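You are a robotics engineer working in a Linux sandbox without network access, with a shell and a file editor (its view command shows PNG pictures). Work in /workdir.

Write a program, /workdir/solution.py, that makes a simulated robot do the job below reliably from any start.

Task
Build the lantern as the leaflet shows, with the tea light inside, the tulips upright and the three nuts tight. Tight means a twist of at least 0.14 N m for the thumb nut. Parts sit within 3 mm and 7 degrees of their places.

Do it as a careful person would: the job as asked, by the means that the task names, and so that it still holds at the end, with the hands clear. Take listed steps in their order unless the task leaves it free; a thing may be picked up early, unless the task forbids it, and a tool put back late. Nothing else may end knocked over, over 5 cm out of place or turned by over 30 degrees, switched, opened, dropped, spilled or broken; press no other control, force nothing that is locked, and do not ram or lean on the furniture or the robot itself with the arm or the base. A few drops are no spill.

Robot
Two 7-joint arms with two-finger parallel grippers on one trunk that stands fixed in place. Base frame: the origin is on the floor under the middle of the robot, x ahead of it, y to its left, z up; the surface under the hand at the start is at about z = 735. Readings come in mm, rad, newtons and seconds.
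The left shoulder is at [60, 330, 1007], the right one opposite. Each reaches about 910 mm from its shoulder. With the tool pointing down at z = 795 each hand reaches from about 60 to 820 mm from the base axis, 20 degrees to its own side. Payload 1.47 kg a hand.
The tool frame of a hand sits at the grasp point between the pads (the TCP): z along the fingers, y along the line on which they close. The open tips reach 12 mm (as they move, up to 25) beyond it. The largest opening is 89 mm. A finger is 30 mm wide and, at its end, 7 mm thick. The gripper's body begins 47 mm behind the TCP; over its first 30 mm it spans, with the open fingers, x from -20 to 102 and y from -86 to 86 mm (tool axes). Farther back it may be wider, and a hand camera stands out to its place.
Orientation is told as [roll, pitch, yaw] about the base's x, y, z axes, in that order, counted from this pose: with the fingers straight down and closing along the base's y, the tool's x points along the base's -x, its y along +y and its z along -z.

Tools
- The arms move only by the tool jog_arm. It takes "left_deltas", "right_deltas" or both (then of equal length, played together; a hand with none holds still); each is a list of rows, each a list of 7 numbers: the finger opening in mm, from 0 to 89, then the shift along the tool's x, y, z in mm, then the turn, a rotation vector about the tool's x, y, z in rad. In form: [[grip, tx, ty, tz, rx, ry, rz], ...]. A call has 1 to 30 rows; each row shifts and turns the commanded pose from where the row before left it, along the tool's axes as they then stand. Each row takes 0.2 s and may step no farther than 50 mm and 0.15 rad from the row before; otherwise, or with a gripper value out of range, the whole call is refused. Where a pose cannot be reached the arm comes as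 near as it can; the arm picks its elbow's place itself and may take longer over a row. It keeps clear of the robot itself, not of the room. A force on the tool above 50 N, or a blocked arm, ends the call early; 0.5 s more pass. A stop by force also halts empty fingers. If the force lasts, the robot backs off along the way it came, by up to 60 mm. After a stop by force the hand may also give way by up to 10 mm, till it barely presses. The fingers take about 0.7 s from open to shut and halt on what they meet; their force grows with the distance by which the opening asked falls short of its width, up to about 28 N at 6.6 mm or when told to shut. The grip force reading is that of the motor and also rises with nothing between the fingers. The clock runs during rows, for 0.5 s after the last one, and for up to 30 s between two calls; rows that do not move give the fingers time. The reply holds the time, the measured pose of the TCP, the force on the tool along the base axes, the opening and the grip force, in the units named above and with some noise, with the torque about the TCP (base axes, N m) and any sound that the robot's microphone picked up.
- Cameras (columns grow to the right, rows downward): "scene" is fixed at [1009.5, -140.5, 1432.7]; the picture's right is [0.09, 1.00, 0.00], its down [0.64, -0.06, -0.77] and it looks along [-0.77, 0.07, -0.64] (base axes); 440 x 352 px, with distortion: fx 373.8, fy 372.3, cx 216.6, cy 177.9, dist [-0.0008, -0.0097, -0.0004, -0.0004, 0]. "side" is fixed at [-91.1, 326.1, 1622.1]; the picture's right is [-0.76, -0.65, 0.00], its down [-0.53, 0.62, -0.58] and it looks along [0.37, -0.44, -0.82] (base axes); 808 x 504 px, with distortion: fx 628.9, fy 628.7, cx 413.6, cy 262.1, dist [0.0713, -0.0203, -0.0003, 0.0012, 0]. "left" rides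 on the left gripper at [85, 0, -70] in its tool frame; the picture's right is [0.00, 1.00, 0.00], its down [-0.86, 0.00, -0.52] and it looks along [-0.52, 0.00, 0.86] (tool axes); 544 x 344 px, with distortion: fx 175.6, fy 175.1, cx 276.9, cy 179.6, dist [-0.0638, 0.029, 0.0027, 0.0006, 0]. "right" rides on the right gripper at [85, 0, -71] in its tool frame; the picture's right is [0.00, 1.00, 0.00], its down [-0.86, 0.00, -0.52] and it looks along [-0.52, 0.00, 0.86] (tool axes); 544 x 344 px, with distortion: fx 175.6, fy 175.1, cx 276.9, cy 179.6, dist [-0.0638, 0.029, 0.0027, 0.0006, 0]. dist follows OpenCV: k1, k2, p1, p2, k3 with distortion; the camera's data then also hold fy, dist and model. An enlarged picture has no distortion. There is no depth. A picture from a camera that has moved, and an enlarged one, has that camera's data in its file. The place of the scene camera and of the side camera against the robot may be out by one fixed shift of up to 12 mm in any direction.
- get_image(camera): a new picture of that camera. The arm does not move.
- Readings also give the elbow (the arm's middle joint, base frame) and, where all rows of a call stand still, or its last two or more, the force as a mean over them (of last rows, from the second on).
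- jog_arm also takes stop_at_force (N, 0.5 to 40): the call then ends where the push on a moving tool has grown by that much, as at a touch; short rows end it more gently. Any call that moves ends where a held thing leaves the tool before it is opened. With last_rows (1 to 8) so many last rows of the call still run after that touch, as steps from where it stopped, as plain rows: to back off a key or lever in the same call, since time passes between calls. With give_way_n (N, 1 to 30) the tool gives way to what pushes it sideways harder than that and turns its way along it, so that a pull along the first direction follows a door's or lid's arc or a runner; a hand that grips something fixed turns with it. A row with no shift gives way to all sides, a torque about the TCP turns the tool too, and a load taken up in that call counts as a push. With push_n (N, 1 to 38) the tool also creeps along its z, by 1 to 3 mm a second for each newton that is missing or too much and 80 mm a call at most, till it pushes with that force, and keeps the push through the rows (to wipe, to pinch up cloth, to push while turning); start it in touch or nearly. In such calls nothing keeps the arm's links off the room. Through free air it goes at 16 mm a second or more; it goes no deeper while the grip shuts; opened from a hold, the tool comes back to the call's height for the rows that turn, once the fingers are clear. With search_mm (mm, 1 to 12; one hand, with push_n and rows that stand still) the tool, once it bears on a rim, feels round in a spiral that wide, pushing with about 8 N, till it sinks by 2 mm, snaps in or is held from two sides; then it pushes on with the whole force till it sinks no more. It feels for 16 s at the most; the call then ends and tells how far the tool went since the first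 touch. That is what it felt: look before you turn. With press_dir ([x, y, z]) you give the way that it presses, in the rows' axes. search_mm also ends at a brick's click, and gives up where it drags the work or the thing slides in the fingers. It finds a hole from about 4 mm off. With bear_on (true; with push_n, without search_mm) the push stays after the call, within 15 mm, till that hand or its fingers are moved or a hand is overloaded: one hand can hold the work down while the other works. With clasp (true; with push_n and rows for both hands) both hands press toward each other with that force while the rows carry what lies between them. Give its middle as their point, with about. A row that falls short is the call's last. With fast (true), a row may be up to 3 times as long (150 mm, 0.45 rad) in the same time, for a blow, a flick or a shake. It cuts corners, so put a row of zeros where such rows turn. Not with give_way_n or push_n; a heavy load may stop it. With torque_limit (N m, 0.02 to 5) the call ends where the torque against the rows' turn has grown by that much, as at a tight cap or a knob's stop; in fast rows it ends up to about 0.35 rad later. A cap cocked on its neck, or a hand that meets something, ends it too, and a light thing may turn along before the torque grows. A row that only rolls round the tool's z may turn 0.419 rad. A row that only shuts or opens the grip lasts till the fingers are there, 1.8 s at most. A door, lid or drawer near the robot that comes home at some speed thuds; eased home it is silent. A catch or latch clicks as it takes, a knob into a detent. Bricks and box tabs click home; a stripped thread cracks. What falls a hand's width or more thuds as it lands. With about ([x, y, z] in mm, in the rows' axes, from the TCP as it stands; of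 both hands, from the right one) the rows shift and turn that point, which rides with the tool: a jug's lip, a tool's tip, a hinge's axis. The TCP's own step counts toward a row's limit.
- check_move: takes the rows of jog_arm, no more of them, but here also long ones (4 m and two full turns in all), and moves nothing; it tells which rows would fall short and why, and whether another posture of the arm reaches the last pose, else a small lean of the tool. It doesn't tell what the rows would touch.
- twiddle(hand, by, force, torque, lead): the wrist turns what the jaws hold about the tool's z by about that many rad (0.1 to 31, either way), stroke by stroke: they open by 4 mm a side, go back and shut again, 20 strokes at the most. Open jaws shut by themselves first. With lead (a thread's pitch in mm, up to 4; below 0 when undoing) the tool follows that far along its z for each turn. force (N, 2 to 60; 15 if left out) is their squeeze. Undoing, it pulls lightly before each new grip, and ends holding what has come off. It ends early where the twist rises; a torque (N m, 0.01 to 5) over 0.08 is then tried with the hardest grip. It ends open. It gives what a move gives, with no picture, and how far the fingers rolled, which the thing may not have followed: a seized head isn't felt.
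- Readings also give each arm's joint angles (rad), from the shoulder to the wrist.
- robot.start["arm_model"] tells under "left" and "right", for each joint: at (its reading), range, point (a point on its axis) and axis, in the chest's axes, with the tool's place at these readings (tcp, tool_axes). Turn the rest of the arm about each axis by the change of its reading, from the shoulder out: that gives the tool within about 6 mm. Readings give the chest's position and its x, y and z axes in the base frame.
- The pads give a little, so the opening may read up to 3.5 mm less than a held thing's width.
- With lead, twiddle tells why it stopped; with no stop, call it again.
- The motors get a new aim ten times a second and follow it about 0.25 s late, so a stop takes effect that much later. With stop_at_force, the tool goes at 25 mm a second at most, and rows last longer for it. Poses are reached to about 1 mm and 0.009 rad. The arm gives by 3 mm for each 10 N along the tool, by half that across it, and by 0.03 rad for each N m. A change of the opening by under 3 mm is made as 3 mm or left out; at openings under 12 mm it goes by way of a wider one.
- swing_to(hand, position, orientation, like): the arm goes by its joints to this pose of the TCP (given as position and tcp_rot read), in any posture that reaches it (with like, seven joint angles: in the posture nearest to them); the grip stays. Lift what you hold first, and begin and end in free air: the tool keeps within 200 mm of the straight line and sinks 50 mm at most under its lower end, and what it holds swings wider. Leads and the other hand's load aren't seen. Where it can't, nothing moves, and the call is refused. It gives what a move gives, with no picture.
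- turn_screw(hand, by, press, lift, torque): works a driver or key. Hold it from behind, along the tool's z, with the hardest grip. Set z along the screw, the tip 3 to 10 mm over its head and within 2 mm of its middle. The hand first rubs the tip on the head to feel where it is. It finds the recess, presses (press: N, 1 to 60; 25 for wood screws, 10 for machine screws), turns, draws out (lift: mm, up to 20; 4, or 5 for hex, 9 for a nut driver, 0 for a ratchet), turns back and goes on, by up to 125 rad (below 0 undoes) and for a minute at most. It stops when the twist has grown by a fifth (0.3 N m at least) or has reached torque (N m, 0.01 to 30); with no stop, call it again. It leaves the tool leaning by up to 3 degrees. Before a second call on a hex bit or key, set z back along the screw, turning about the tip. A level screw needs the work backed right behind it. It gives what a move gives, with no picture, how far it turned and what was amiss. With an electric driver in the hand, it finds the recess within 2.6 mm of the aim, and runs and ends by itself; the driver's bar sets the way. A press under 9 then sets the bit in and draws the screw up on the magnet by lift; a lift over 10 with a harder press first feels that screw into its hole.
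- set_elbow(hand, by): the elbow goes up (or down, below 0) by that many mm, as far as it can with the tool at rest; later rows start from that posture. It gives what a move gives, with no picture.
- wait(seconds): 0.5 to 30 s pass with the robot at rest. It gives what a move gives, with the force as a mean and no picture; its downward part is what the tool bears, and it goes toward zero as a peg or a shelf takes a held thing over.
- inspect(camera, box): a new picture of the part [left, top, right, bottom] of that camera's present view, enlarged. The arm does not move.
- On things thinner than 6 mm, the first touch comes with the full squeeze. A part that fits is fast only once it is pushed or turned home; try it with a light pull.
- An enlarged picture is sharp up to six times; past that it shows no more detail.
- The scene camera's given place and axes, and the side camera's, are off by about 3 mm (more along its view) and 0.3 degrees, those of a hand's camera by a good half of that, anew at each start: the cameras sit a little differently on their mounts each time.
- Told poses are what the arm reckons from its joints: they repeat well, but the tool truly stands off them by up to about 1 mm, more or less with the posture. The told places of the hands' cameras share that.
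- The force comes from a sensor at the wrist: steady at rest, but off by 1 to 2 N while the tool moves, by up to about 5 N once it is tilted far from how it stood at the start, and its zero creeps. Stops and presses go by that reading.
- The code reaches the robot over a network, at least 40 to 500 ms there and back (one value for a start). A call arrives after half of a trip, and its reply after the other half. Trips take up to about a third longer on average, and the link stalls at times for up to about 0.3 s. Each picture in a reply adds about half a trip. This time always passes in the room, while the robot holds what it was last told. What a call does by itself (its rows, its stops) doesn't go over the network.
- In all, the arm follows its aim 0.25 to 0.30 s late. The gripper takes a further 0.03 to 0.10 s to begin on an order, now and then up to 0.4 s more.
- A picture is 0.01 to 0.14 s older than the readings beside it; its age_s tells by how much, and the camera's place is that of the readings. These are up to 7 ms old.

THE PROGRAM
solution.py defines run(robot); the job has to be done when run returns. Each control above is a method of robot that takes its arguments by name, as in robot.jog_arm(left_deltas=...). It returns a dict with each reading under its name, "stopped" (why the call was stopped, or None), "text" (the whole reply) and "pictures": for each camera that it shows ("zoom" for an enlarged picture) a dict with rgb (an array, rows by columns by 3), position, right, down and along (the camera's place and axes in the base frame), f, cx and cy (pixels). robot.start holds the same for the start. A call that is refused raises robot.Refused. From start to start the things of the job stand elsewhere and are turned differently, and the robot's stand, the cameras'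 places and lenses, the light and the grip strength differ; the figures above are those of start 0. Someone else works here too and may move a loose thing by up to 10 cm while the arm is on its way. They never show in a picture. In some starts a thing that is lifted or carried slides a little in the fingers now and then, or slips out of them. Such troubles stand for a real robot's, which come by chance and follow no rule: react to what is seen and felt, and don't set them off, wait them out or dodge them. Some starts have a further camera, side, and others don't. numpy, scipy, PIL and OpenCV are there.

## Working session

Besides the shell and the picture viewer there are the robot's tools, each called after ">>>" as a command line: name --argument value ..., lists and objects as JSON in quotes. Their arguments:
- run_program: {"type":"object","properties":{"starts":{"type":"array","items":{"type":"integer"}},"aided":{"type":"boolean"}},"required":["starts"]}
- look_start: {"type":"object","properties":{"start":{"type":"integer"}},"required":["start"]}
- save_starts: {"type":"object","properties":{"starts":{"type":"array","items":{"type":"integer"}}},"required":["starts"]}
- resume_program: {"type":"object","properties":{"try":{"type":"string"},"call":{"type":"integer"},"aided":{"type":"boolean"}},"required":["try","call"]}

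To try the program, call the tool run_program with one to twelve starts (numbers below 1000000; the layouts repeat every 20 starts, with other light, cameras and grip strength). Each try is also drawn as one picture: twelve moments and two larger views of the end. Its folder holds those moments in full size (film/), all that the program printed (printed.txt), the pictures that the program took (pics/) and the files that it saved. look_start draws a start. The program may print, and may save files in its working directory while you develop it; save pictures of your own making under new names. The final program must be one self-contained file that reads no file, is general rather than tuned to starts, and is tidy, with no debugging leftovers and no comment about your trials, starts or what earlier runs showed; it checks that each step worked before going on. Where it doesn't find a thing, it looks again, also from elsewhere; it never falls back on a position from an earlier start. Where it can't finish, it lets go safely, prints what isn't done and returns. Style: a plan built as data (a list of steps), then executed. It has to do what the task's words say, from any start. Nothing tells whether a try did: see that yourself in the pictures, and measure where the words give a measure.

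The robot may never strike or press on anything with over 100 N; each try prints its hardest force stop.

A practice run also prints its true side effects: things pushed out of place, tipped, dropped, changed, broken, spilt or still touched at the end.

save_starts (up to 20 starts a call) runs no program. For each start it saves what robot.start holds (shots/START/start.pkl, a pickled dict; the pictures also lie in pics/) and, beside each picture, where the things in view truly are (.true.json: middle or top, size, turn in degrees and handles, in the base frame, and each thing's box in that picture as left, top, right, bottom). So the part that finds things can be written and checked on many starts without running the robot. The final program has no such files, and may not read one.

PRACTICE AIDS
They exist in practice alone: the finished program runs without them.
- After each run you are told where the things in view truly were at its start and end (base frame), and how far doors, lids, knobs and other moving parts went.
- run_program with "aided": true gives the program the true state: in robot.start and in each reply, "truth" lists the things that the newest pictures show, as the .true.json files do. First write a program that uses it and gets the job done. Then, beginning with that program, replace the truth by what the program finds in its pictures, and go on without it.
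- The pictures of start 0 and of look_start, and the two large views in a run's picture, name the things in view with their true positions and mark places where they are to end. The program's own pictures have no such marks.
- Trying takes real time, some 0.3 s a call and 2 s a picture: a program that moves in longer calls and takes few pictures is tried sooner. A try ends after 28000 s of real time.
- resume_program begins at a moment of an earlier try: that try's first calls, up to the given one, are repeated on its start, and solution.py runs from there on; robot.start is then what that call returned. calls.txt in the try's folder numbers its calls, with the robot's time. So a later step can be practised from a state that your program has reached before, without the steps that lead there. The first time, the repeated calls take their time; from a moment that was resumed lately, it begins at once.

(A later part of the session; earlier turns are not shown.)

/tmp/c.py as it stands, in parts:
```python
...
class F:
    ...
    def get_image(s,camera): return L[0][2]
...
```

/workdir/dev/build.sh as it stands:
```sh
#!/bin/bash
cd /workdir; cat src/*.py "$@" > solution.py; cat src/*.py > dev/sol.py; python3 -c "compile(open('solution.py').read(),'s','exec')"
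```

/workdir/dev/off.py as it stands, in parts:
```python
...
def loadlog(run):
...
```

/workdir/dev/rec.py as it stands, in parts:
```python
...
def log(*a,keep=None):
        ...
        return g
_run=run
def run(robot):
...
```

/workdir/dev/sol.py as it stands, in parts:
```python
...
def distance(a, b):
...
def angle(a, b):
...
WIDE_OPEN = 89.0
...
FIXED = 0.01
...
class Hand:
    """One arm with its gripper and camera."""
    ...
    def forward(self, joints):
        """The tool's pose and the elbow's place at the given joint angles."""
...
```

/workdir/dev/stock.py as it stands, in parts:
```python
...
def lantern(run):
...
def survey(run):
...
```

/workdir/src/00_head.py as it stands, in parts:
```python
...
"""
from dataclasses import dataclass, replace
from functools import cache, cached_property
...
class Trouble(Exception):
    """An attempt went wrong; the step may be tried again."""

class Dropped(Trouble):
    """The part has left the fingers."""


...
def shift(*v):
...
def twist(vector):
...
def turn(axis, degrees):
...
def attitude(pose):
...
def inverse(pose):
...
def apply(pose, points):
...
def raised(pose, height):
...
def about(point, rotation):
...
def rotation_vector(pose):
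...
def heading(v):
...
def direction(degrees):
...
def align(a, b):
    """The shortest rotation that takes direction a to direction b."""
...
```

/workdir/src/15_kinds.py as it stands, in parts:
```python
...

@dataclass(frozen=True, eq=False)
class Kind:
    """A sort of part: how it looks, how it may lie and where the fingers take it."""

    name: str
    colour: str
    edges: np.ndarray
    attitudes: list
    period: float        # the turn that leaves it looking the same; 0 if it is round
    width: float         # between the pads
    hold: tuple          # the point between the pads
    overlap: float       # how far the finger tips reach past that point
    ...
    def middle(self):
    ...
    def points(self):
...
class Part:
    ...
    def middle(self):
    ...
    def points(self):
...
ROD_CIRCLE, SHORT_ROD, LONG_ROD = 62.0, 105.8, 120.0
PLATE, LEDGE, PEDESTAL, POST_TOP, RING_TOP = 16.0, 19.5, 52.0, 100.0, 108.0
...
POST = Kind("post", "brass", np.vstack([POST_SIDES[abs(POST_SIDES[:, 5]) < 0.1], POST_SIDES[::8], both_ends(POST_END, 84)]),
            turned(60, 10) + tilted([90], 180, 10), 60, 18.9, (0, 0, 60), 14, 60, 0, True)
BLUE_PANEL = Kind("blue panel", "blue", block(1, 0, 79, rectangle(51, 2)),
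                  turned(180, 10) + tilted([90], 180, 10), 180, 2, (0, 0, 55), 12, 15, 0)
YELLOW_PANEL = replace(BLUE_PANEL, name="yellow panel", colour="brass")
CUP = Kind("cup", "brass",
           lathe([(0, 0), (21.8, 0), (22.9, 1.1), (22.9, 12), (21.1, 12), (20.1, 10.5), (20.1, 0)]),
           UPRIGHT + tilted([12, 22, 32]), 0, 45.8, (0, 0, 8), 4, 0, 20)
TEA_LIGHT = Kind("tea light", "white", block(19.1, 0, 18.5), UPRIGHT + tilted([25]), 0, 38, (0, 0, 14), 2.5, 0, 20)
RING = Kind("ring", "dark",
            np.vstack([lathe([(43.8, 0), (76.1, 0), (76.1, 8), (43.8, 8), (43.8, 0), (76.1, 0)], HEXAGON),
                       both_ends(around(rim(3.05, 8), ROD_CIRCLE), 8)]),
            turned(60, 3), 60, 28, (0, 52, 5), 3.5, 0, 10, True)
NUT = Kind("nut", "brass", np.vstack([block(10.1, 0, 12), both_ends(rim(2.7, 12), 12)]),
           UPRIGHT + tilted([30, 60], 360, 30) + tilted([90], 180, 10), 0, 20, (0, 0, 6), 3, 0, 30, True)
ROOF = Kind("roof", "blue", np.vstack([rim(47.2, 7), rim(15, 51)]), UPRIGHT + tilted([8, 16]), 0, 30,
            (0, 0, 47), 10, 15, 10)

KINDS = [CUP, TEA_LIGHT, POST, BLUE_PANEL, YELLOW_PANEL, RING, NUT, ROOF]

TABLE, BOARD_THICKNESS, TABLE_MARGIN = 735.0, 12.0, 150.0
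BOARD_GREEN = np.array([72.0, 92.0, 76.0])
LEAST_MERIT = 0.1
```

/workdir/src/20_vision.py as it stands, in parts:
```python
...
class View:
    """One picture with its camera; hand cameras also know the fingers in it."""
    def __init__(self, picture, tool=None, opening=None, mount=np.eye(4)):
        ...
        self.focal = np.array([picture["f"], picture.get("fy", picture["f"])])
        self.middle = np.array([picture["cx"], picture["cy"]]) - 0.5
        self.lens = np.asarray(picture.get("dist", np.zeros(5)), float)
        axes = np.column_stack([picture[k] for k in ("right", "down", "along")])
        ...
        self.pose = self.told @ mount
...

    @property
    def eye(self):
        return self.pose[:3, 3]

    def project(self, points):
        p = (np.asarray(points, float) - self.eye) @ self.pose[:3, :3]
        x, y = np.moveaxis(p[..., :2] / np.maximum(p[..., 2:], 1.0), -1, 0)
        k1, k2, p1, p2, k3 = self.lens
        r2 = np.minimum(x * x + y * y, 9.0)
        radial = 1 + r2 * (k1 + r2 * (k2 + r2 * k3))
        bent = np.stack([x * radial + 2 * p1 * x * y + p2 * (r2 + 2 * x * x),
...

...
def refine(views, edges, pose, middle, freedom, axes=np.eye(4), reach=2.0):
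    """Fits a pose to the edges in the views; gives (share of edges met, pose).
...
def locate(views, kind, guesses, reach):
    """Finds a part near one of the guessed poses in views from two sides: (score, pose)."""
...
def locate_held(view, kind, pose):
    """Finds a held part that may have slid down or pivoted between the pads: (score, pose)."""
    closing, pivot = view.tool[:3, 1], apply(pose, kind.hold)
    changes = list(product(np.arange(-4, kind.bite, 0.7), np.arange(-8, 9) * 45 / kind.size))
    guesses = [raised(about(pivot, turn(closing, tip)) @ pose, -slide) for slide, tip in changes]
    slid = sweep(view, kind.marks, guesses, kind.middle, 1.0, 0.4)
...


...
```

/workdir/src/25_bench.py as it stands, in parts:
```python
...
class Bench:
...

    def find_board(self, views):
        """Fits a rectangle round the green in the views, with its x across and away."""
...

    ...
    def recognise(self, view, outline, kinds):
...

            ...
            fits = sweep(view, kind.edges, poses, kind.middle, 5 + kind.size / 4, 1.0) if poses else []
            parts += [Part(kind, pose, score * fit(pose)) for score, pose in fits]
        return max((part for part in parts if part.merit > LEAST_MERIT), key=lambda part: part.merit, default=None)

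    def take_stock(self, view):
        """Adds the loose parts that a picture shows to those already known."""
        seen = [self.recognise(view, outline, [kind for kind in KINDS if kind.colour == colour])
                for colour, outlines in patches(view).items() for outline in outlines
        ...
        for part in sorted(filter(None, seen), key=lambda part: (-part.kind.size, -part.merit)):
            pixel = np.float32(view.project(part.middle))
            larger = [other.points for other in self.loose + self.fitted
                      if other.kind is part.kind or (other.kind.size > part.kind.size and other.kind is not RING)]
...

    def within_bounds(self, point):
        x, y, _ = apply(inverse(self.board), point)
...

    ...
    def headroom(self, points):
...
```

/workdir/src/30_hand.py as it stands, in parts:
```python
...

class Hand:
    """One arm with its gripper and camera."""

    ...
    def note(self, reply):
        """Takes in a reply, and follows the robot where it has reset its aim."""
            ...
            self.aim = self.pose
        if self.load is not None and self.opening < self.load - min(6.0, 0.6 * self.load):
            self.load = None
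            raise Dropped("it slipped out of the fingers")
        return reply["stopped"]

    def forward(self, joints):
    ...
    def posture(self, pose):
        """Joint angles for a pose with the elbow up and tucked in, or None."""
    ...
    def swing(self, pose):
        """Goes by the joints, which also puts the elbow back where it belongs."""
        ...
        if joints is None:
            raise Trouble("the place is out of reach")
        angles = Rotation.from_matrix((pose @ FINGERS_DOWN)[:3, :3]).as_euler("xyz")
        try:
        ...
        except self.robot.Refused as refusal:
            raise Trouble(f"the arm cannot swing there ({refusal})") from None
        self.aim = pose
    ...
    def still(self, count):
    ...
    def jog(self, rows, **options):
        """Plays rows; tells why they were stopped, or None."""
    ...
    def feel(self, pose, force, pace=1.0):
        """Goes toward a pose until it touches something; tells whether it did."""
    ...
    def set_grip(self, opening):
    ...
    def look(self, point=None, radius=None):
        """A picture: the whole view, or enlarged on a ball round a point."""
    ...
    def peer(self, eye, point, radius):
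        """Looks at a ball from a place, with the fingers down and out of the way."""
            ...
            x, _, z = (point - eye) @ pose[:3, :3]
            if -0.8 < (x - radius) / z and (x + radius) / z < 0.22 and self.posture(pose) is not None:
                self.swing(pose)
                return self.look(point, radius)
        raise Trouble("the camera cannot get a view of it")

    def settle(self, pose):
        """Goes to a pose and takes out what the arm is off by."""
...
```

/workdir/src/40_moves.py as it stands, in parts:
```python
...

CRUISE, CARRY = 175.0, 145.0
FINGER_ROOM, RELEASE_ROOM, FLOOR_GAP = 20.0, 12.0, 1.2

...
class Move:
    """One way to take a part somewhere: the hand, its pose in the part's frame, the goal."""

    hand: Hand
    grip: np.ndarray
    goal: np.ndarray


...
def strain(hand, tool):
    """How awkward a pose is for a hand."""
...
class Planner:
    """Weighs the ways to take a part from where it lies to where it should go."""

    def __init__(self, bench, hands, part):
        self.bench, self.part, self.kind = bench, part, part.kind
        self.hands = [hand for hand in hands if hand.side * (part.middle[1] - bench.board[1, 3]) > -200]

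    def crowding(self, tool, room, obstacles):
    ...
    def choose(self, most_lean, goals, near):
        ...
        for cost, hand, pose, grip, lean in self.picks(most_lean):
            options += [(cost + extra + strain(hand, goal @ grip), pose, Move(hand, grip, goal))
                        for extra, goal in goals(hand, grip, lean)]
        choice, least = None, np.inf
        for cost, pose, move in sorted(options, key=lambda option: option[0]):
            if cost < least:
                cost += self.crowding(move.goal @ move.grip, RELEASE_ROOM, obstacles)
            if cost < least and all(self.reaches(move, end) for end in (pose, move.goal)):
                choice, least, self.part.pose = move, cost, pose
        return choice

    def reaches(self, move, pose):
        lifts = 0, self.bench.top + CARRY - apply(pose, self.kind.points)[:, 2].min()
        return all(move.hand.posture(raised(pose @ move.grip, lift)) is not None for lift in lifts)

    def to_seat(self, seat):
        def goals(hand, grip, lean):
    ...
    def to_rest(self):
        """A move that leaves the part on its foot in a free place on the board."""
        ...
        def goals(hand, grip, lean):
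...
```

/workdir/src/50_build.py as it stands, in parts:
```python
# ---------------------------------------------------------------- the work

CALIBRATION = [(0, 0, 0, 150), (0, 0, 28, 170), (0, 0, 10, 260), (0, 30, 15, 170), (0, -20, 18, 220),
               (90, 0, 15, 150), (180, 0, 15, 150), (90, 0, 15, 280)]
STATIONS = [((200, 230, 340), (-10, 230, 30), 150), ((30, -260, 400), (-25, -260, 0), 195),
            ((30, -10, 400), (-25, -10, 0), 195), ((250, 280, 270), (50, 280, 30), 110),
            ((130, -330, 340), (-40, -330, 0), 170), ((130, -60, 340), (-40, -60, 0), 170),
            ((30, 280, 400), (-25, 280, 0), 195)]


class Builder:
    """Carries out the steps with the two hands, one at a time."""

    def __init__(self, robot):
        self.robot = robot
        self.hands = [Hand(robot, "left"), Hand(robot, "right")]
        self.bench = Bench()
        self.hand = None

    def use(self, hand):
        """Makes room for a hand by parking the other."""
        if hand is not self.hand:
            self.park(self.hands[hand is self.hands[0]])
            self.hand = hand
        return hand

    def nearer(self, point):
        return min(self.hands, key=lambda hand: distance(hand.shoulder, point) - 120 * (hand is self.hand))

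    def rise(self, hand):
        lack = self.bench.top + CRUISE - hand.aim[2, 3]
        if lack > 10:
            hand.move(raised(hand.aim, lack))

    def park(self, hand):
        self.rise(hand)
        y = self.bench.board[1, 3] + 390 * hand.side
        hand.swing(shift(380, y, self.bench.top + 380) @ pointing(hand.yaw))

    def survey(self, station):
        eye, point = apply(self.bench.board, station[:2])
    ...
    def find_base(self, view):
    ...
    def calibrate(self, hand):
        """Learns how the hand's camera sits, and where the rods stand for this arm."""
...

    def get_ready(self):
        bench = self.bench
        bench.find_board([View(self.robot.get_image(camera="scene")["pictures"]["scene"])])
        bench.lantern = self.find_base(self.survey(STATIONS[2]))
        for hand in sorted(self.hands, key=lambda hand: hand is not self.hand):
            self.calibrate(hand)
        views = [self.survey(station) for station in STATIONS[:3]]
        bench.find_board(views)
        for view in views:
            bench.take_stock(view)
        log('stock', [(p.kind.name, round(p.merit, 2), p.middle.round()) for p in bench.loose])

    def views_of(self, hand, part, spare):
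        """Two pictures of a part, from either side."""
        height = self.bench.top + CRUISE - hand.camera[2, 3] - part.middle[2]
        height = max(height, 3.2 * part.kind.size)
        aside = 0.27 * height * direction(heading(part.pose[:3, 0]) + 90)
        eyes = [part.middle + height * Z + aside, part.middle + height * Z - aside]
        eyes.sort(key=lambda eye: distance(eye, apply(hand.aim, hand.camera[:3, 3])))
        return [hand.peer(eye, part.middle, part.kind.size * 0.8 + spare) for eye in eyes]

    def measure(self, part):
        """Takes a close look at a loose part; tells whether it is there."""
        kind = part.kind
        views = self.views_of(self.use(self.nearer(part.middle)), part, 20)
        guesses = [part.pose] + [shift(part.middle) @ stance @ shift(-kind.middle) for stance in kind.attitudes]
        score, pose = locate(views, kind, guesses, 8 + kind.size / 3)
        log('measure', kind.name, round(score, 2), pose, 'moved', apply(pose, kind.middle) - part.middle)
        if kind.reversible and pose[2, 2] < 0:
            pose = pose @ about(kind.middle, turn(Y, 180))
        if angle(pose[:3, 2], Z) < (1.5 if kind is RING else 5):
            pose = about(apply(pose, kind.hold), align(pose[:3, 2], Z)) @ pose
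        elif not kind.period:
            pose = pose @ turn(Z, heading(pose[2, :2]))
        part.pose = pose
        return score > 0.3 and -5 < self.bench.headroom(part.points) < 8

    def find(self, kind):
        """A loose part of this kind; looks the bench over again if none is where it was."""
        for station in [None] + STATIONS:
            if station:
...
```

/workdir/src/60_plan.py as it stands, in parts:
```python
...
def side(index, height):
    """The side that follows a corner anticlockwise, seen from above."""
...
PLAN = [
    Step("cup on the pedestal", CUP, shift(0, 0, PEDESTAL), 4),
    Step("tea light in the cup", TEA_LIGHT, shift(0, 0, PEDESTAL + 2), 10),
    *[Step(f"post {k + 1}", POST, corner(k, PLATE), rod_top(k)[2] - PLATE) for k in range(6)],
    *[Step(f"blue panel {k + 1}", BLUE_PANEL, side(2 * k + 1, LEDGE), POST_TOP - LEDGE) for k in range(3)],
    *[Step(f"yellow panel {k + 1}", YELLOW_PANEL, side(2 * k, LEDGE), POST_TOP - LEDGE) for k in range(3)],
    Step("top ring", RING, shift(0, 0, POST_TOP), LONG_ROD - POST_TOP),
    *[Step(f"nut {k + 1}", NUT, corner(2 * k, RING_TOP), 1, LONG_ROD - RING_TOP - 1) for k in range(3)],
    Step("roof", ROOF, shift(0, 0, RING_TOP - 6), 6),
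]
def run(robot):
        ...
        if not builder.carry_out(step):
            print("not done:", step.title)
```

View /tmp/m.png

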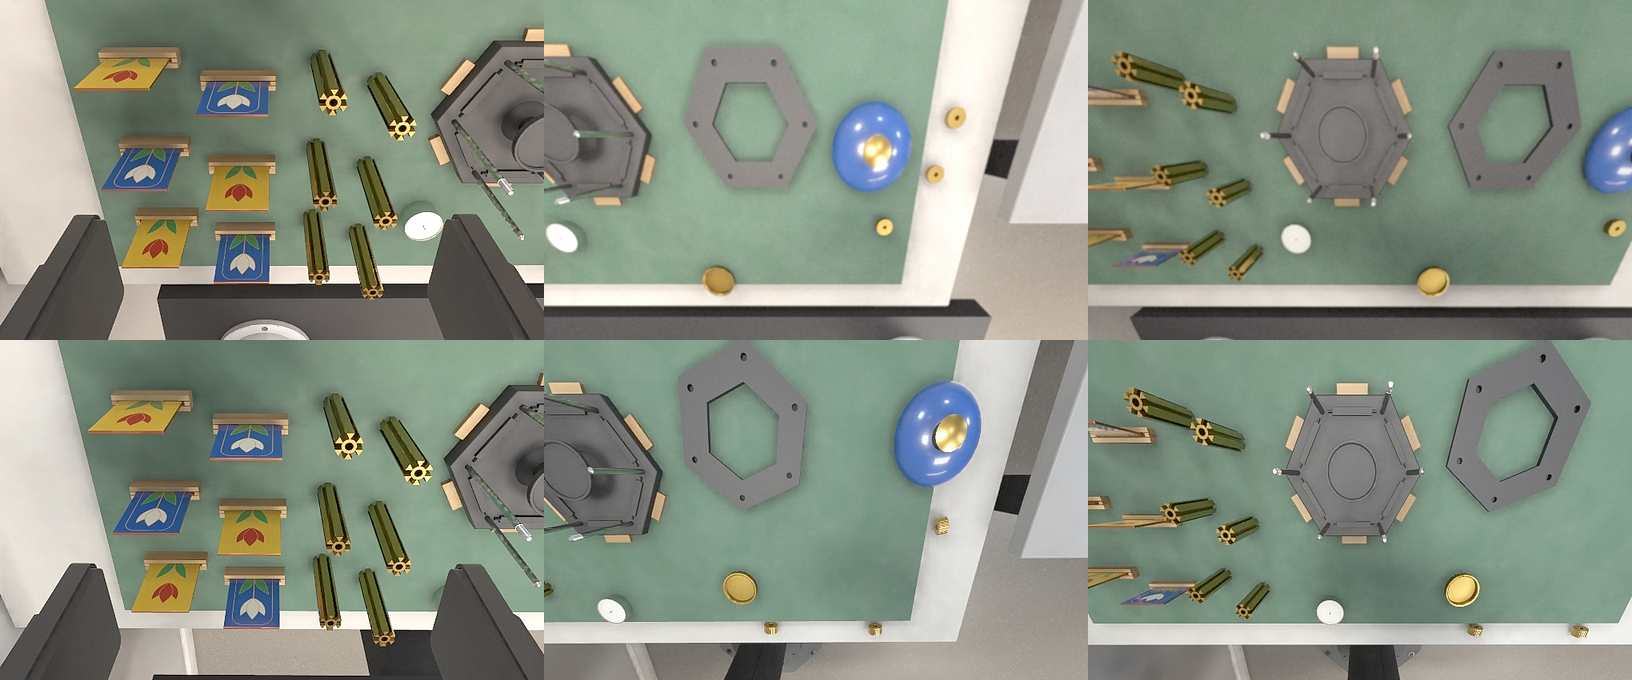

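```bash
cd /workdir && cat > /tmp/a.py <<'E'
from off import *
class R: pass
for run in ['013_start1','013_start4','010_start1']:
    L=loadlog(run);r=R();r.start=L[0][2];r.get_image=lambda camera:L[0][2]
    H={n:Hand(r,n) for n in('left','right')};last=L[0][2];S=[]
    for i,(n,kw,q) in enumerate(L):
        if not isinstance(q,dict) or 'left_position' not in q: continue
        if n=='swing_to':
            h=kw['hand'];a,b=np.array(last[h+'_joint angles']),np.array(q[h+'_joint angles'])
            T=[H[h].forward(a+(b-a)*f)[0] for f in np.linspace(0,1,11)];z=np.array([t[2,3] for t in T])
            S.append((round(min(z[0],z[-1])-z.min()),round(max(angle(t[:3,2],-Z) for t in T)),i,round(z.min()-747),round(distance(T[0][:3,3],T[-1][:3,3])),round(q['clock']-last['clock'],1),round(abs(b-kw['like']).max(),2) if 'like' in kw else None))
        last=q
    print(run,sorted(S)[::-1][:8],'\n  dev from like',sorted(S,key=lambda s:-(s[-1] or 0))[:3])
print([(i,L[i-1][2]['left_width']) for i in (190,193,211,214,238,241,265,268,285,288,305,308,332,335)])
E
dev/py /tmp/a.py
```

```text
013_start1 [(2, 4, 377, 172, 74, 4.3, np.float64(0.07)), (1, 24, 162, 173, 105, 5.7, np.float64(0.06)), (1, 1, 158, 173, 98, 3.5, np.float64(0.02)), (0, 30, 64, 179, 137, 2.4, np.float64(0.02)), (0, 30, 61, 180, 131, 2.0, np.float64(0.03)), (0, 30, 21, 163, 138, 2.4, np.float64(0.03)), (0, 30, 18, 164, 132, 1.9, np.float64(0.02)), (0, 24, 173, 173, 84, 1.8, np.float64(0.02))] 
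  dev from like [(0, 1, 105, 329, 249, 2.7, np.float64(0.18)), (0, 0, 332, 174, 16, 2.3, np.float64(0.08)), (0, 20, 67, 193, 83, 2.7, np.float64(0.07))]
013_start4 [(2, 0, 228, 172, 132, 1.6, np.float64(0.05)), (0, 30, 64, 180, 137, 2.7, np.float64(0.01)), (0, 30, 61, 180, 132, 2.7, np.float64(0.03)), (0, 30, 21, 166, 137, 3.1, np.float64(0.01)), (0, 30, 18, 166, 131, 2.0, np.float64(0.02)), (0, 20, 67, 193, 84, 2.8, np.float64(0.01)), (0, 20, 24, 180, 84, 2.7, np.float64(0.1)), (0, 10, 208, 173, 426, 5.5, np.float64(0.01))] 
  dev from like [(0, 0, 39, 184, 63, 1.8, np.float64(0.48)), (0, 2, 170, 173, 428, 5.6, np.float64(0.23)), (0, 0, 33, 199, 140, 2.2, np.float64(0.14))]
010_start1 [(0, 6, 278, 156, 362, 2.5, np.float64(0.01)), (0, 5, 204, 157, 281, 1.9, np.float64(0.01)), (0, 5, 127, 159, 266, 1.7, np.float64(0.02)), (0, 4, 73, 159, 246, 1.7, np.float64(0.02)), (0, 2, 258, 157, 387, 2.5, np.float64(0.01)), (0, 2, 183, 158, 223, 1.5, np.float64(0.06)), (0, 2, 46, 159, 204, 1.9, np.float64(0.02)), (0, 1, 325, 157, 442, 3.2, np.float64(0.08))] 
  dev from like [(0, 1, 325, 157, 442, 3.2, np.float64(0.08)), (0, 2, 183, 158, 223, 1.5, np.float64(0.06)), (0, 0, 231, 157, 263, 2.8, np.float64(0.05))]
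[(190, 18.9), (193, 18.9), (211, 2.1), (214, 2.1), (238, 2.3), (241, 2.1), (265, 2.1), (268, 2.1), (285, 2.1), (288, 2.1), (305, 2.1), (308, 2.1), (332, 2.1), (335, 2.1)]
```

```bash
cd /workdir && python3 - <<'E'
import re
def sub(f,a,b,n=1):
    s=open(f).read(); assert a in s,(f,a); open(f,'w').write(s.replace(a,b) if n==0 else s.replace(a,b,n))
f='src/25_bench.py'
sub(f,'''            parts += [Part(kind, pose, score * fit(pose)) for score, pose in fits]
        return max((part for part in parts if part.merit > LEAST_MERIT), key=lambda part: part.merit, default=None)

    def take_stock(self, view):
        """Adds the loose parts that a picture shows to those already known."""
''','''            parts += [Part(kind, pose, score * fit(pose) * (0.75 + 0.25 * pose[2, 2]))
                      for score, pose in fits]
        return max(parts, key=lambda part: part.merit, default=None)

    def take_stock(self, view, wanted=None):
        """Adds the loose parts that a picture shows, and doubtful ones if they are wanted."""
''')
sub(f,'''            pixel = np.float32(view.project(part.middle))
''','''            if part.merit < LEAST_MERIT / (2 if part.kind is wanted else 1):
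                continue
            pixel = np.float32(view.project(part.middle))
''')
sub(f,'''    def find_board(self, views):''','''    @property
    def skyline(self):
        """The height of the lantern's top as it stands."""
        return max([self.top + LONG_ROD] + [part.points[:, 2].max() for part in self.fitted])

    def lifted(self, kind, pose):
        """The pose, raised till the part clears all that stands on the board."""
        return raised(pose, max(0, self.skyline + CARRY - apply(pose, kind.points)[:, 2].min()))

    def find_board(self, views):''')
sub('src/15_kinds.py','LEAST_MERIT = 0.1','LEAST_MERIT = 0.19\nCRUISE, CARRY = 55.0, 30.0')
f='src/40_moves.py'
sub(f,'CRUISE, CARRY = 175.0, 145.0\n','')
sub(f,'''        lifts = 0, self.bench.top + CARRY - apply(pose, self.kind.points)[:, 2].min()
        return all(move.hand.posture(raised(pose @ move.grip, lift)) is not None for lift in lifts)
''','''        return all(move.hand.posture(end @ move.grip) is not None
                   for end in (pose, self.bench.lifted(self.kind, pose)))
''')
sub(f,'''    def __init__(self, bench, hands, part):
        self.bench, self.part, self.kind = bench, part, part.kind
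''','''    def __init__(self, bench, hands, part, tried):
        self.bench, self.part, self.kind, self.tried = bench, part, part.kind, tried
''')
sub(f,'''    """One way to take a part somewhere: the hand, its pose in the part's frame, the goal."""

    hand: Hand
    grip: np.ndarray
    goal: np.ndarray
''','''    """One way to take a part somewhere; the grip is the tool's pose in the part's frame."""

    hand: Hand
    grip: np.ndarray
    origin: np.ndarray
    goal: np.ndarray

    def resembles(self, other):
        """At how many of its two ends the hand stands much as in the other move."""
        ends = zip((self.origin, self.goal), (other.origin, other.goal))
        changes = [inverse(a @ self.grip) @ b @ other.grip for a, b in ends]
        return sum(self.hand is other.hand and np.trace(change) > 3.7
                   and np.linalg.norm(change[:3, 3]) < 20 for change in changes)
''')
sub(f,'''            options += [(cost + extra + strain(hand, goal @ grip), pose, Move(hand, grip, goal))
                        for extra, goal in goals(hand, grip, lean)]
        choice, least = None, np.inf
        for cost, pose, move in sorted(options, key=lambda option: option[0]):
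            if cost < least:
                cost += self.crowding(move.goal @ move.grip, RELEASE_ROOM, obstacles)
            if cost < least and all(self.reaches(move, end) for end in (pose, move.goal)):
                choice, least, self.part.pose = move, cost, pose
        return choice
''','''            options += [(cost + extra + strain(hand, goal @ grip), Move(hand, grip, pose, goal))
                        for extra, goal in goals(hand, grip, lean)]
        choice, least = None, np.inf
        for cost, move in sorted(options, key=lambda option: option[0]):
            if cost < least:
                cost += self.crowding(move.goal @ move.grip, RELEASE_ROOM, obstacles)
                cost += sum(map(move.resembles, self.tried))
            if cost < least and self.reaches(move, move.origin) and self.reaches(move, move.goal):
                choice, least = move, cost
        return choice
''')
f='src/30_hand.py'
sub(f,'''class Hand:
''','''@dataclass
class Load:
    """What a hand holds: the part as it lay, its pose in the tool's frame, and its width."""

    part: Part
    held: np.ndarray
    width: float


class Hand:
''')
sub(f,'''        if self.load is not None and self.opening < self.load - min(6.0, 0.6 * self.load):
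            self.load = None
            raise Dropped("it slipped out of the fingers")
        return reply["stopped"]
''','''        if self.load and self.opening < max(self.load.width - 9, 0.4 * self.load.width):
            self.load = None
            raise Trouble("it slipped out of the fingers")
        return reply["stopped"]

    def placing(self, pose):
        """The tool's pose that gives the held part this pose."""
        return pose @ inverse(self.load.held)

    def above(self, pose):
        """How far the held part is above a pose."""
        return (self.pose @ self.load.held)[2, 3] - pose[2, 3]
''')
sub(f,'raise Trouble("the place is out of reach")','raise OutOfReach("the place is out of reach")')
sub(f,'raise Trouble(f"the arm cannot swing','raise OutOfReach(f"the arm cannot swing')
sub(f,''' < 0.22 and self.posture(pose) is not None:
                self.swing(pose)
                return self.look(point, radius)
        raise Trouble("the camera''',''' < 0.22:
                with suppress(OutOfReach):
                    self.swing(pose)
                    return self.look(point, radius)
        raise OutOfReach("the camera''')
sub('src/00_head.py','''class Dropped(Trouble):
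    """The part has left the fingers."""''','''class OutOfReach(Trouble):
    """The arm cannot go there, and has not moved."""''')
sub('src/00_head.py','from dataclasses','from contextlib import suppress\nfrom dataclasses')
f='src/20_vision.py'
sub(f,'''    changes = list(product(np.arange(-4, kind.bite, 0.7), np.arange(-8, 9) * 45 / kind.size))
''','''    tips = np.arange(-8, 9) * 45 / kind.size if kind.width > 5 else [0]
    changes = list(product(np.arange(-4, kind.bite, 0.7), tips))
''')
s=open('src/50_build.py').read()
i=s.index('    def get_ready(self):')
head=s[:i]
head=head.replace('# ---------------------------------------------------------------- the work','# ---------------------------------------------------------- looking around')
head=head.replace('''class Builder:
    """Carries out the steps with the two hands, one at a time."""''','''class Crew:
    """The two hands, one at work and one parked, and what their cameras find out."""''')
head=head.replace('self.bench.top + CRUISE','self.bench.skyline + CRUISE')
open('src/45_crew.py','w').write(head+'''    def get_ready(self):
        bench = self.bench
        bench.find_board([View(self.robot.get_image(camera="scene")["pictures"]["scene"])])
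        bench.lantern = self.find_base(self.survey(STATIONS[2]))
        for hand in sorted(self.hands, key=lambda hand: hand is not self.hand):
            self.calibrate(hand)
        self.take_stock()

    def take_stock(self):
        """Looks the whole bench over afresh."""
        views = [self.survey(station) for station in STATIONS[:3]]
        self.bench.find_board(views)
        self.bench.loose.clear()
        for view in views:
            self.bench.take_stock(view)
        log('stock', [(p.kind.name, round(p.merit, 2), p.middle.round()) for p in self.bench.loose])

    def views_of(self, hand, part, spare):
        """Two pictures of a part, from either side."""
        height = self.bench.skyline + CRUISE - hand.camera[2, 3] - part.middle[2]
        height = max(height, 3.2 * part.kind.size, 110)
        aside = 0.27 * height * direction(heading(part.pose[:3, 0]) + 90)
        eyes = [part.middle + height * Z + aside, part.middle + height * Z - aside]
        eyes.sort(key=lambda eye: distance(eye, apply(hand.aim, hand.camera[:3, 3])))
        return [hand.peer(eye, part.middle, part.kind.size * 0.8 + spare) for eye in eyes]

    def measure(self, part):
        """Takes a close look at a loose part; tells whether it is there."""
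        kind = part.kind
        views = self.views_of(self.use(self.nearer(part.middle)), part, 20)
        guesses = [shift(part.middle) @ stance @ shift(-kind.middle) for stance in kind.attitudes]
        score, pose = locate(views, kind, [part.pose] + guesses, 8 + kind.size / 3)
        log('measure', kind.name, round(score, 2), pose, 'moved', apply(pose, kind.middle) - part.middle, keep=(kind.name, part.pose, pose))
        if kind.reversible and pose[2, 2] < 0:
            pose = pose @ about(kind.middle, turn(Y, 180))
        if angle(pose[:3, 2], Z) < (1.5 if kind is RING else 5):
            pose = about(apply(pose, kind.hold), align(pose[:3, 2], Z)) @ pose
        elif not kind.period:
            pose = pose @ turn(Z, heading(pose[2, :2]))
        part.pose = pose
        highest = LONG_ROD + 10 if self.bench.on_lantern(part) else 8
        return score > 0.3 and -5 < self.bench.headroom(part.points) < highest

    def find(self, kind):
        """A loose part of this kind; looks from elsewhere if none is where it was."""
        bench = self.bench
        for station in [None] + STATIONS:
            if station:
                with suppress(OutOfReach):
                    bench.take_stock(self.survey(station), kind)
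            parts = [part for part in bench.loose if part.kind is kind]
            for part in sorted(parts, key=lambda part: -bench.on_lantern(part) - part.merit):
                with suppress(OutOfReach):
                    if self.measure(part):
                        bench.confirm(part)
                        return part
                bench.loose.remove(part)
        raise Trouble(f"no {kind.name} is to be seen")

    def is_seated(self, step):
        """Looks whether the step's part sits in its place."""
        kind, part = step.kind, Part(step.kind, self.hand.lantern @ step.seat)
        views = self.views_of(self.hand, part, 8)
        edges = kind.edges[kind.edges[:, 2] > kind.height - 2] if kind.height > 70 else kind.edges
        score, pose = refine(views, edges, part.pose, kind.middle, [2, 2, 3, 1, 1, 5 if kind.period else FIXED])
        log('check', kind.name, round(score, 2), apply(pose, kind.middle) - part.middle, np.degrees(rotation_vector(pose @ inverse(part.pose))), keep=(kind.name, part.pose))
        return score > 0.25 or kind in (NUT, ROOF)


''')
sub('src/25_bench.py','''    def within_bounds(self, point):''','''    def confirm(self, part):
        """Forgets whatever else was thought to lie where this part is."""
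        self.loose = [part] + [other for other in self.loose
                               if distance(other.middle, part.middle) > 0.7 * part.kind.size]

    def on_lantern(self, part):
        return distance(part.middle[:2], self.lantern[:2, 3]) < 100

    def within_bounds(self, point):''')
open('src/50_build.py','w').write('''# ---------------------------------------------------------------- the work

ATTEMPTS, HOME = 5, 1.8


class Builder(Crew):
    """Carries out the steps of the plan."""

    def pick(self, part, move):
        """Takes a part up, after a last look that it is still there."""
        hand, kind, bench = self.use(move.hand), part.kind, self.bench
        part.pose, tool = move.origin, move.origin @ move.grip
        above = tool @ shift(0, 0, -kind.bite - 18)
        hand.set_grip(max(kind.width + FINGER_ROOM, 60))
        hand.swing(raised(above, max(0, bench.skyline + CRUISE - above[2, 3])))
        hand.move(above)
        view = hand.look(part.middle, kind.size + 6)
        score, pose = refine([view], kind.edges, part.pose, kind.middle, [2, 2, 0.2, FIXED, FIXED, 1])
        log('last look', round(score, 2), pose[:3, 3] - part.pose[:3, 3], hand.name, tool, keep=(kind.name, part.pose))
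        if score < 0.2 or distance(apply(pose, kind.middle), part.middle) > 3:
            raise Trouble("it has been moved")
        hand.set_grip(kind.width + FINGER_ROOM)
        if hand.feel(tool, 6, 5) and distance(hand.pose[:3, 3], tool[:3, 3]) > 3:
            raise Trouble("the fingers met something on their way down")
        hand.set_grip(0)
        log('grip', hand.opening, hand.force, (inverse(hand.pose) @ tool)[:3, 3])
        if abs(hand.opening - kind.width) > min(4.5, 0.6 * kind.width):
            raise Trouble("the fingers did not get hold of it")
        miss = inverse(hand.pose) @ tool
        miss = shift(miss[:3, 3] * (X + Z)) @ twist(rotation_vector(miss) * Y)
        hand.load = Load(part, miss @ inverse(move.grip), hand.opening)
        bench.loose.remove(part)
        if kind.height > 70 and part.pose[2, 2] > 0.9:
            bench.holders.append(part)
        hand.move(raised(hand.aim, 25), pace=10)

    def look_in_hand(self, hand):
        """Sees how the held part sits in the fingers now."""
        load, kind = hand.load, hand.load.part.kind
        view = hand.look(apply(hand.pose @ load.held, kind.middle), kind.size + (20 if kind.width < 5 else 10))
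        score, pose = locate_held(view, kind, hand.pose @ load.held)
        seen = inverse(hand.pose) @ pose
        log('in hand', round(score, 2), seen[:3, 3] - load.held[:3, 3], np.degrees(rotation_vector(seen @ inverse(load.held))), hand.opening, true_offset(kind, hand.pose @ load.held), keep=(kind.name, load.held))
        if kind.width < 5: scene_zoom(self.robot, apply(pose, kind.middle))  #DEV
        if score > 0.3 and kind.width > 5:
            load.held = seen
        elif score > 0.3:
            load.held = inverse(hand.pose) @ raised(hand.pose @ load.held, -hand.above(pose))

    def bring(self, hand, goal):
        """Carries the held part to a place above its goal."""
        kind = hand.load.part.kind
        hand.move(hand.placing(self.bench.lifted(kind, hand.aim @ hand.load.held)))
        hand.swing(hand.placing(self.bench.lifted(kind, goal)))

    def lower(self, hand, goal, entry):
        """Lowers the held part home, feeling round wherever it catches."""
        self.look_in_hand(hand)
        hand.settle(hand.placing(raised(goal, entry + 5)))
        for _ in range(4):
            touched = hand.feel(raised(hand.aim, -hand.above(goal) - 4), 5, 2.5)
            log('lower', touched, (hand.pose @ hand.load.held)[:3, 3] - goal[:3, 3], hand.force)
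            if hand.above(goal) > HOME:
                self.look_in_hand(hand)
            before = hand.above(goal)
            if before < HOME:
                return True
            stopped = hand.jog(hand.still(8), push_n=6, search_mm=4, press_dir=(-hand.aim[2, :3]).tolist())
            hand.aim = shift(hand.pose[:3, 3]) @ attitude(hand.placing(goal))
            log('search', stopped, (hand.pose @ hand.load.held)[:3, 3] - goal[:3, 3], hand.force)
            if before - 1.5 < hand.above(goal) < min(entry - 30, hand.load.part.kind.bite):
                return True
        return False

    def let_go(self, hand):
        hand.load = None
        hand.set_grip(hand.opening + RELEASE_ROOM)
        hand.move(hand.aim @ shift(0, 0, -40), pace=15)
        self.rise(hand)
        hand.set_grip(WIDE_OPEN)

    def put_down(self, hand, goal):
        kind = hand.load.part.kind
        self.bring(hand, goal)
        hand.move(hand.placing(raised(goal, 15 + kind.bite)))
        hand.feel(hand.placing(raised(goal, -1)), 4, 3)
        log('rest', goal, 'tool', hand.pose, hand.above(goal))
        self.let_go(hand)
        self.bench.loose.append(Part(kind, shift(apply(goal, kind.middle)[:2], self.bench.top)))

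    def screw(self, hand, goal):
        floor = hand.placing(goal)[2, 3]
        hand.load = None
        for _ in range(8):
            reply = self.robot.twiddle(hand=hand.name, by=31, force=15, torque=0.2, lead=0.8)
            hand.note(reply)
            hand.aim, hand.grip = hand.pose, hand.opening
            log('twiddle', hand.pose, hand.pose[2, 3] - floor, {k: v for k, v in reply.items() if not k.startswith(('left_', 'right_', 'chest', 'truth', 'text'))})
            hand.look(goal[:3, 3] + 10 * Z, 25)  #DEV
            if reply["stopped"] or hand.pose[2, 3] < floor - 1:
                return

    def fetch(self, step, tried):
        """Takes up the step's part, first setting it on its foot if it lies awkwardly."""
        for _ in range(4):
            part = self.find(step.kind)
            planner = Planner(self.bench, self.hands, part, tried)
            direct = planner.to_seat(step.seat)
            move = direct or planner.to_rest()
            if move is None:
                self.bench.loose.remove(part)
                break
            tried.append(move)
            self.pick(part, move)
            if direct:
                return move
            self.put_down(move.hand, move.goal)
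        raise Trouble("the fingers cannot get at it")

    def fit(self, step, move):
        hand, goal = move.hand, raised(move.goal, step.thread)
        for _ in range(2):
            self.bring(hand, goal)
            if self.lower(hand, goal, step.entry):
                if step.thread:
                    self.screw(hand, move.goal)
                return self.let_go(hand)
        raise Trouble("it does not go down into its place")

    def withdraw(self):
        """Puts back what the working hand holds, and takes the hand clear."""
        hand = self.hand
        with suppress(Trouble):
            if hand.load:
                self.put_down(hand, hand.load.part.pose)
        with suppress(Trouble):
            if hand.load:
                hand.feel(raised(hand.aim, TABLE - hand.aim[2, 3]), 4, 5)
        with suppress(Trouble):
            self.let_go(hand)

    def carry_out(self, step):
        """Tries a step until its part is seen in its place; tells whether it is."""
        tried = []
        for _ in range(ATTEMPTS):
            log('==', step.title, round(self.hand.reading['clock']))
            move = None
            with self.mishaps(step):
                move = self.fetch(step, tried)
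                self.fit(step, move)
            with self.mishaps(step):
                if move and self.is_seated(step):
                    self.bench.fitted.append(Part(step.kind, move.goal))
                    return True
                self.take_stock()
        return False

    @contextmanager
    def mishaps(self, step):
        try:
            yield
        except Trouble as trouble:
            print(f"{step.title}: {trouble}")
            log('TROUBLE', trouble, self.hand.reading['stopped'], self.hand.pose)
            self.robot.get_image(camera=self.hand.name)  #DEV
            self.withdraw()


''')
sub('src/00_head.py','from contextlib import suppress','from contextlib import contextmanager, suppress')
sub('src/60_plan.py','1, LONG_ROD - RING_TOP - 1)','1.5, LONG_ROD - RING_TOP - 1.5)')
sub('src/60_plan.py','RING_TOP - 6), 6)','RING_TOP - 6), 8)')
s=open('dev/rec.py').read()
s=s.replace('_run=run','''_NM={'candle cup':'cup','tea light':'tea light','corner post':'post','blue tulip panel':'blue panel','yellow tulip panel':'yellow panel','top ring':'ring','lantern roof':'roof'}
def true_offset(kind,pose):
    m=apply(pose,kind.middle);c=[t for t in _R.log[-1][2].get('truth',[]) if _NM.get(t['name'])==kind.name]
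    if not c: return ''
    t=min(c,key=lambda t:distance(t['centre'],m));return ('true',t['centre']-m,t.get('tilt'))
def scene_zoom(robot,p):
    u,v=View(_R.log[3][2]['pictures']['scene'] if 'scene' in _R.log[3][2]['pictures'] else robot.get_image(camera='scene')['pictures']['scene']).project(p)
    robot.inspect(camera='scene',box=[int(u-37),int(v-30),int(u+37),int(v+30)])
_states={};_co=Builder.carry_out
def _carry(self,step):
    b=self.bench;d=dict(vars(b))
    for k in('loose','fitted','holders'): d[k]=[(p.kind.name,p.pose,p.merit) for p in d[k]]
    _states[step.title]=dict(call=len(_R.log)-1,bench=d,hands=[(h.mount,h.lantern) for h in self.hands],hand=self.hand.name)
    _pk.dump(_states,open('states.pkl','wb'))
    return _co(self,step)
Builder.carry_out=_carry
_run=run''')
open('dev/rec.py','w').write(s)
E
dev/build.sh dev/rec.py; dev/py dev/stock.py 013_start1 013_start4; sed -n 262,266p runs/013_start1/calls.txt
```

```text
013_start1 8 s ye0.52 bl0.48 ye0.46 bl0.46 ye0.43 bl0.38 po0.48 po0.48 po0.48 po0.37 te0.29 ri0.65 ro0.81 cu0.57 po0.33 
  extra [('ring', np.float64(0.24), [139, 567, 738], 0), ('nut', np.float64(0.68), [437, -334, 740], 0), ('nut', np.float64(0.67), [377, -322, 740], 0), ('nut', np.float64(0.59), [313, -263, 756], 30)] 
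  missed {('corner post', (385.0, 278.0, 789.0))}
013_start4 7 s ye0.47 ye0.46 ye0.44 bl0.44 bl0.42 bl0.41 po0.48 po0.46 po0.46 po0.42 po0.40 po0.39 ri0.52 ro0.80 cu0.58 te0.26 
  extra [('nut', np.float64(0.28), [362, -137, 744], 90), ('nut', np.float64(0.23), [509, -371, 744], 90), ('nut', np.float64(0.23), [360, -300, 744], 90)] 
  missed set()
262 379.5 s wait
263 379.6 s inspect
264 381.2 s jog_arm
265 382.4 s jog_arm
266 383.6 s wait
```

```bash
cd /workdir && cat > dev/sub.py <<'E'
def sub(f,a,b,n=1):
    s=open(f).read(); assert a in s,(f,a); open(f,'w').write(s.replace(a,b) if n==0 else s.replace(a,b,n))
E
cat > /tmp/e.py <<'E'
from sub import sub
f='src/25_bench.py'
sub(f,'''            parts += [Part(kind, pose, score * fit(pose) * (0.75 + 0.25 * pose[2, 2]))
                      for score, pose in fits]
        return max(parts, key=lambda part: part.merit, default=None)
''','''            parts += [Part(kind, pose, score * fit(pose)) for score, pose in fits]
        return max(parts, key=lambda part: part.merit * (5 + part.pose[2, 2]), default=None)
''')
sub(f,'''    def confirm(self, part):''','''    def is_complete(self):
        kinds = [part.kind for part in self.loose + self.fitted]
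        return all(kinds.count(kind) >= count for kind, count in KINDS.items())

    def confirm(self, part):''')
sub('src/15_kinds.py','KINDS = [CUP, TEA_LIGHT, POST, BLUE_PANEL, YELLOW_PANEL, RING, NUT, ROOF]','KINDS = {CUP: 1, TEA_LIGHT: 1, POST: 6, BLUE_PANEL: 3, YELLOW_PANEL: 3, RING: 1, NUT: 3, ROOF: 1}')
sub('src/45_crew.py','''            self.bench.take_stock(view)
        log(''','''            self.bench.take_stock(view)
        for station in STATIONS[3:]:
            if not self.bench.is_complete():
                with suppress(OutOfReach):
                    self.bench.take_stock(self.survey(station))
        log(''')
sub('dev/rec.py',"call=len(_R.log)-1","call=sum(isinstance(x[2],dict) for x in _R.log)-1")
sub('src/60_plan.py','''            print("not done:", step.title)
''','''            print("not done:", step.title)
            if step.kind in (POST, RING): break  #DEV
''')
E
dev/py /tmp/e.py; dev/build.sh dev/rec.py; cat > /tmp/a.py <<'E'
from stock import *
class R: pass
L,V,ids,b=survey('013_start4')
for i in ids: b.take_stock(V[i])
r=R();r.start=L[0][2];r.get_image=lambda camera:L[0][2]
H=[Hand(r,n) for n in('left','right')]
for h in H: h.lantern=b.lantern
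for st in PLAN:
    t0=time.time();p=[p for p in b.loose if p.kind is st.kind][0];P=Planner(b,H,p,[]);m=P.to_seat(st.seat);d=m
    m=m or P.to_rest()
    f=lambda T:f"{T[:3,3].round()} y{(heading(T[:3,1])-90)%360:.0f} l{angle(T[:3,2],-Z):.0f}"
    print(st.title,bool(d),m and (m.hand.name,f(m.origin@m.grip),f(m.goal@m.grip),m.resembles(m)),round(time.time()-t0,1))
    b.loose.remove(p);b.fitted.append(Part(st.kind,b.lantern@st.seat))
E
dev/py /tmp/a.py
```

```text
cup on the pedestal True ('right', '[ 439. -106.  782.] y205 l22', '[570.  48. 827.] y270 l0', np.int64(2)) 1.0
tea light in the cup True ('left', '[401.  85. 781.] y105 l0', '[570.  49. 835.] y90 l0', np.int64(2)) 0.6
post 1 True ('left', '[600. 179. 817.] y210 l0', '[570. 111. 833.] y90 l0', np.int64(2)) 0.3
post 2 True ('left', '[620. 229. 817.] y150 l0', '[516.  80. 833.] y150 l0', np.int64(2)) 0.2
post 3 True ('left', '[534. 229. 817.] y90 l0', '[517.  18. 833.] y90 l0', np.int64(2)) 0.2
post 4 True ('left', '[514. 178. 817.] y90 l0', '[571. -13. 833.] y90 l0', np.int64(2)) 0.2
post 5 True ('left', '[449. 229. 817.] y90 l0', '[624.  18. 833.] y150 l0', np.int64(2)) 0.3
post 6 True ('left', '[429. 179. 817.] y150 l0', '[624.  80. 833.] y90 l0', np.int64(2)) 0.3
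blue panel 1 True ('left', '[542. 378. 813.] y90 l0', '[517.  49. 833.] y90 l0', np.int64(2)) 0.1
blue panel 2 True ('left', '[439. 298. 813.] y90 l0', '[597.   3. 833.] y30 l0', np.int64(2)) 0.2
blue panel 3 True ('left', '[607. 299. 813.] y90 l0', '[597.  96. 833.] y150 l0', np.int64(2)) 0.1
yellow panel 1 True ('left', '[628. 378. 813.] y90 l0', '[543.  96. 833.] y30 l0', np.int64(2)) 0.1
yellow panel 2 True ('left', '[524. 298. 813.] y90 l0', '[544.   3. 833.] y150 l0', np.int64(2)) 0.2
yellow panel 3 True ('left', '[459. 378. 813.] y90 l0', '[624.  49. 833.] y90 l0', np.int64(2)) 0.1
top ring True ('right', '[ 555. -148.  772.] y291 l0', '[518.  49. 872.] y270 l0', np.int64(2)) 0.1
nut 1 False ('right', '[ 351. -137.  765.] y180 l30', '[ 462. -127.  777.] y270 l30', np.int64(2)) 0.3
nut 2 False ('right', '[ 511. -382.  765.] y280 l30', '[ 494. -263.  777.] y240 l30', np.int64(2)) 0.3
nut 3 False ('right', '[ 369. -300.  765.] y360 l45', '[ 465. -251.  775.] y240 l15', np.int64(2)) 2.3
roof True ('right', '[ 602. -345.  801.] y210 l0', '[570.  49. 910.] y255 l0', np.int64(2)) 0.2
```

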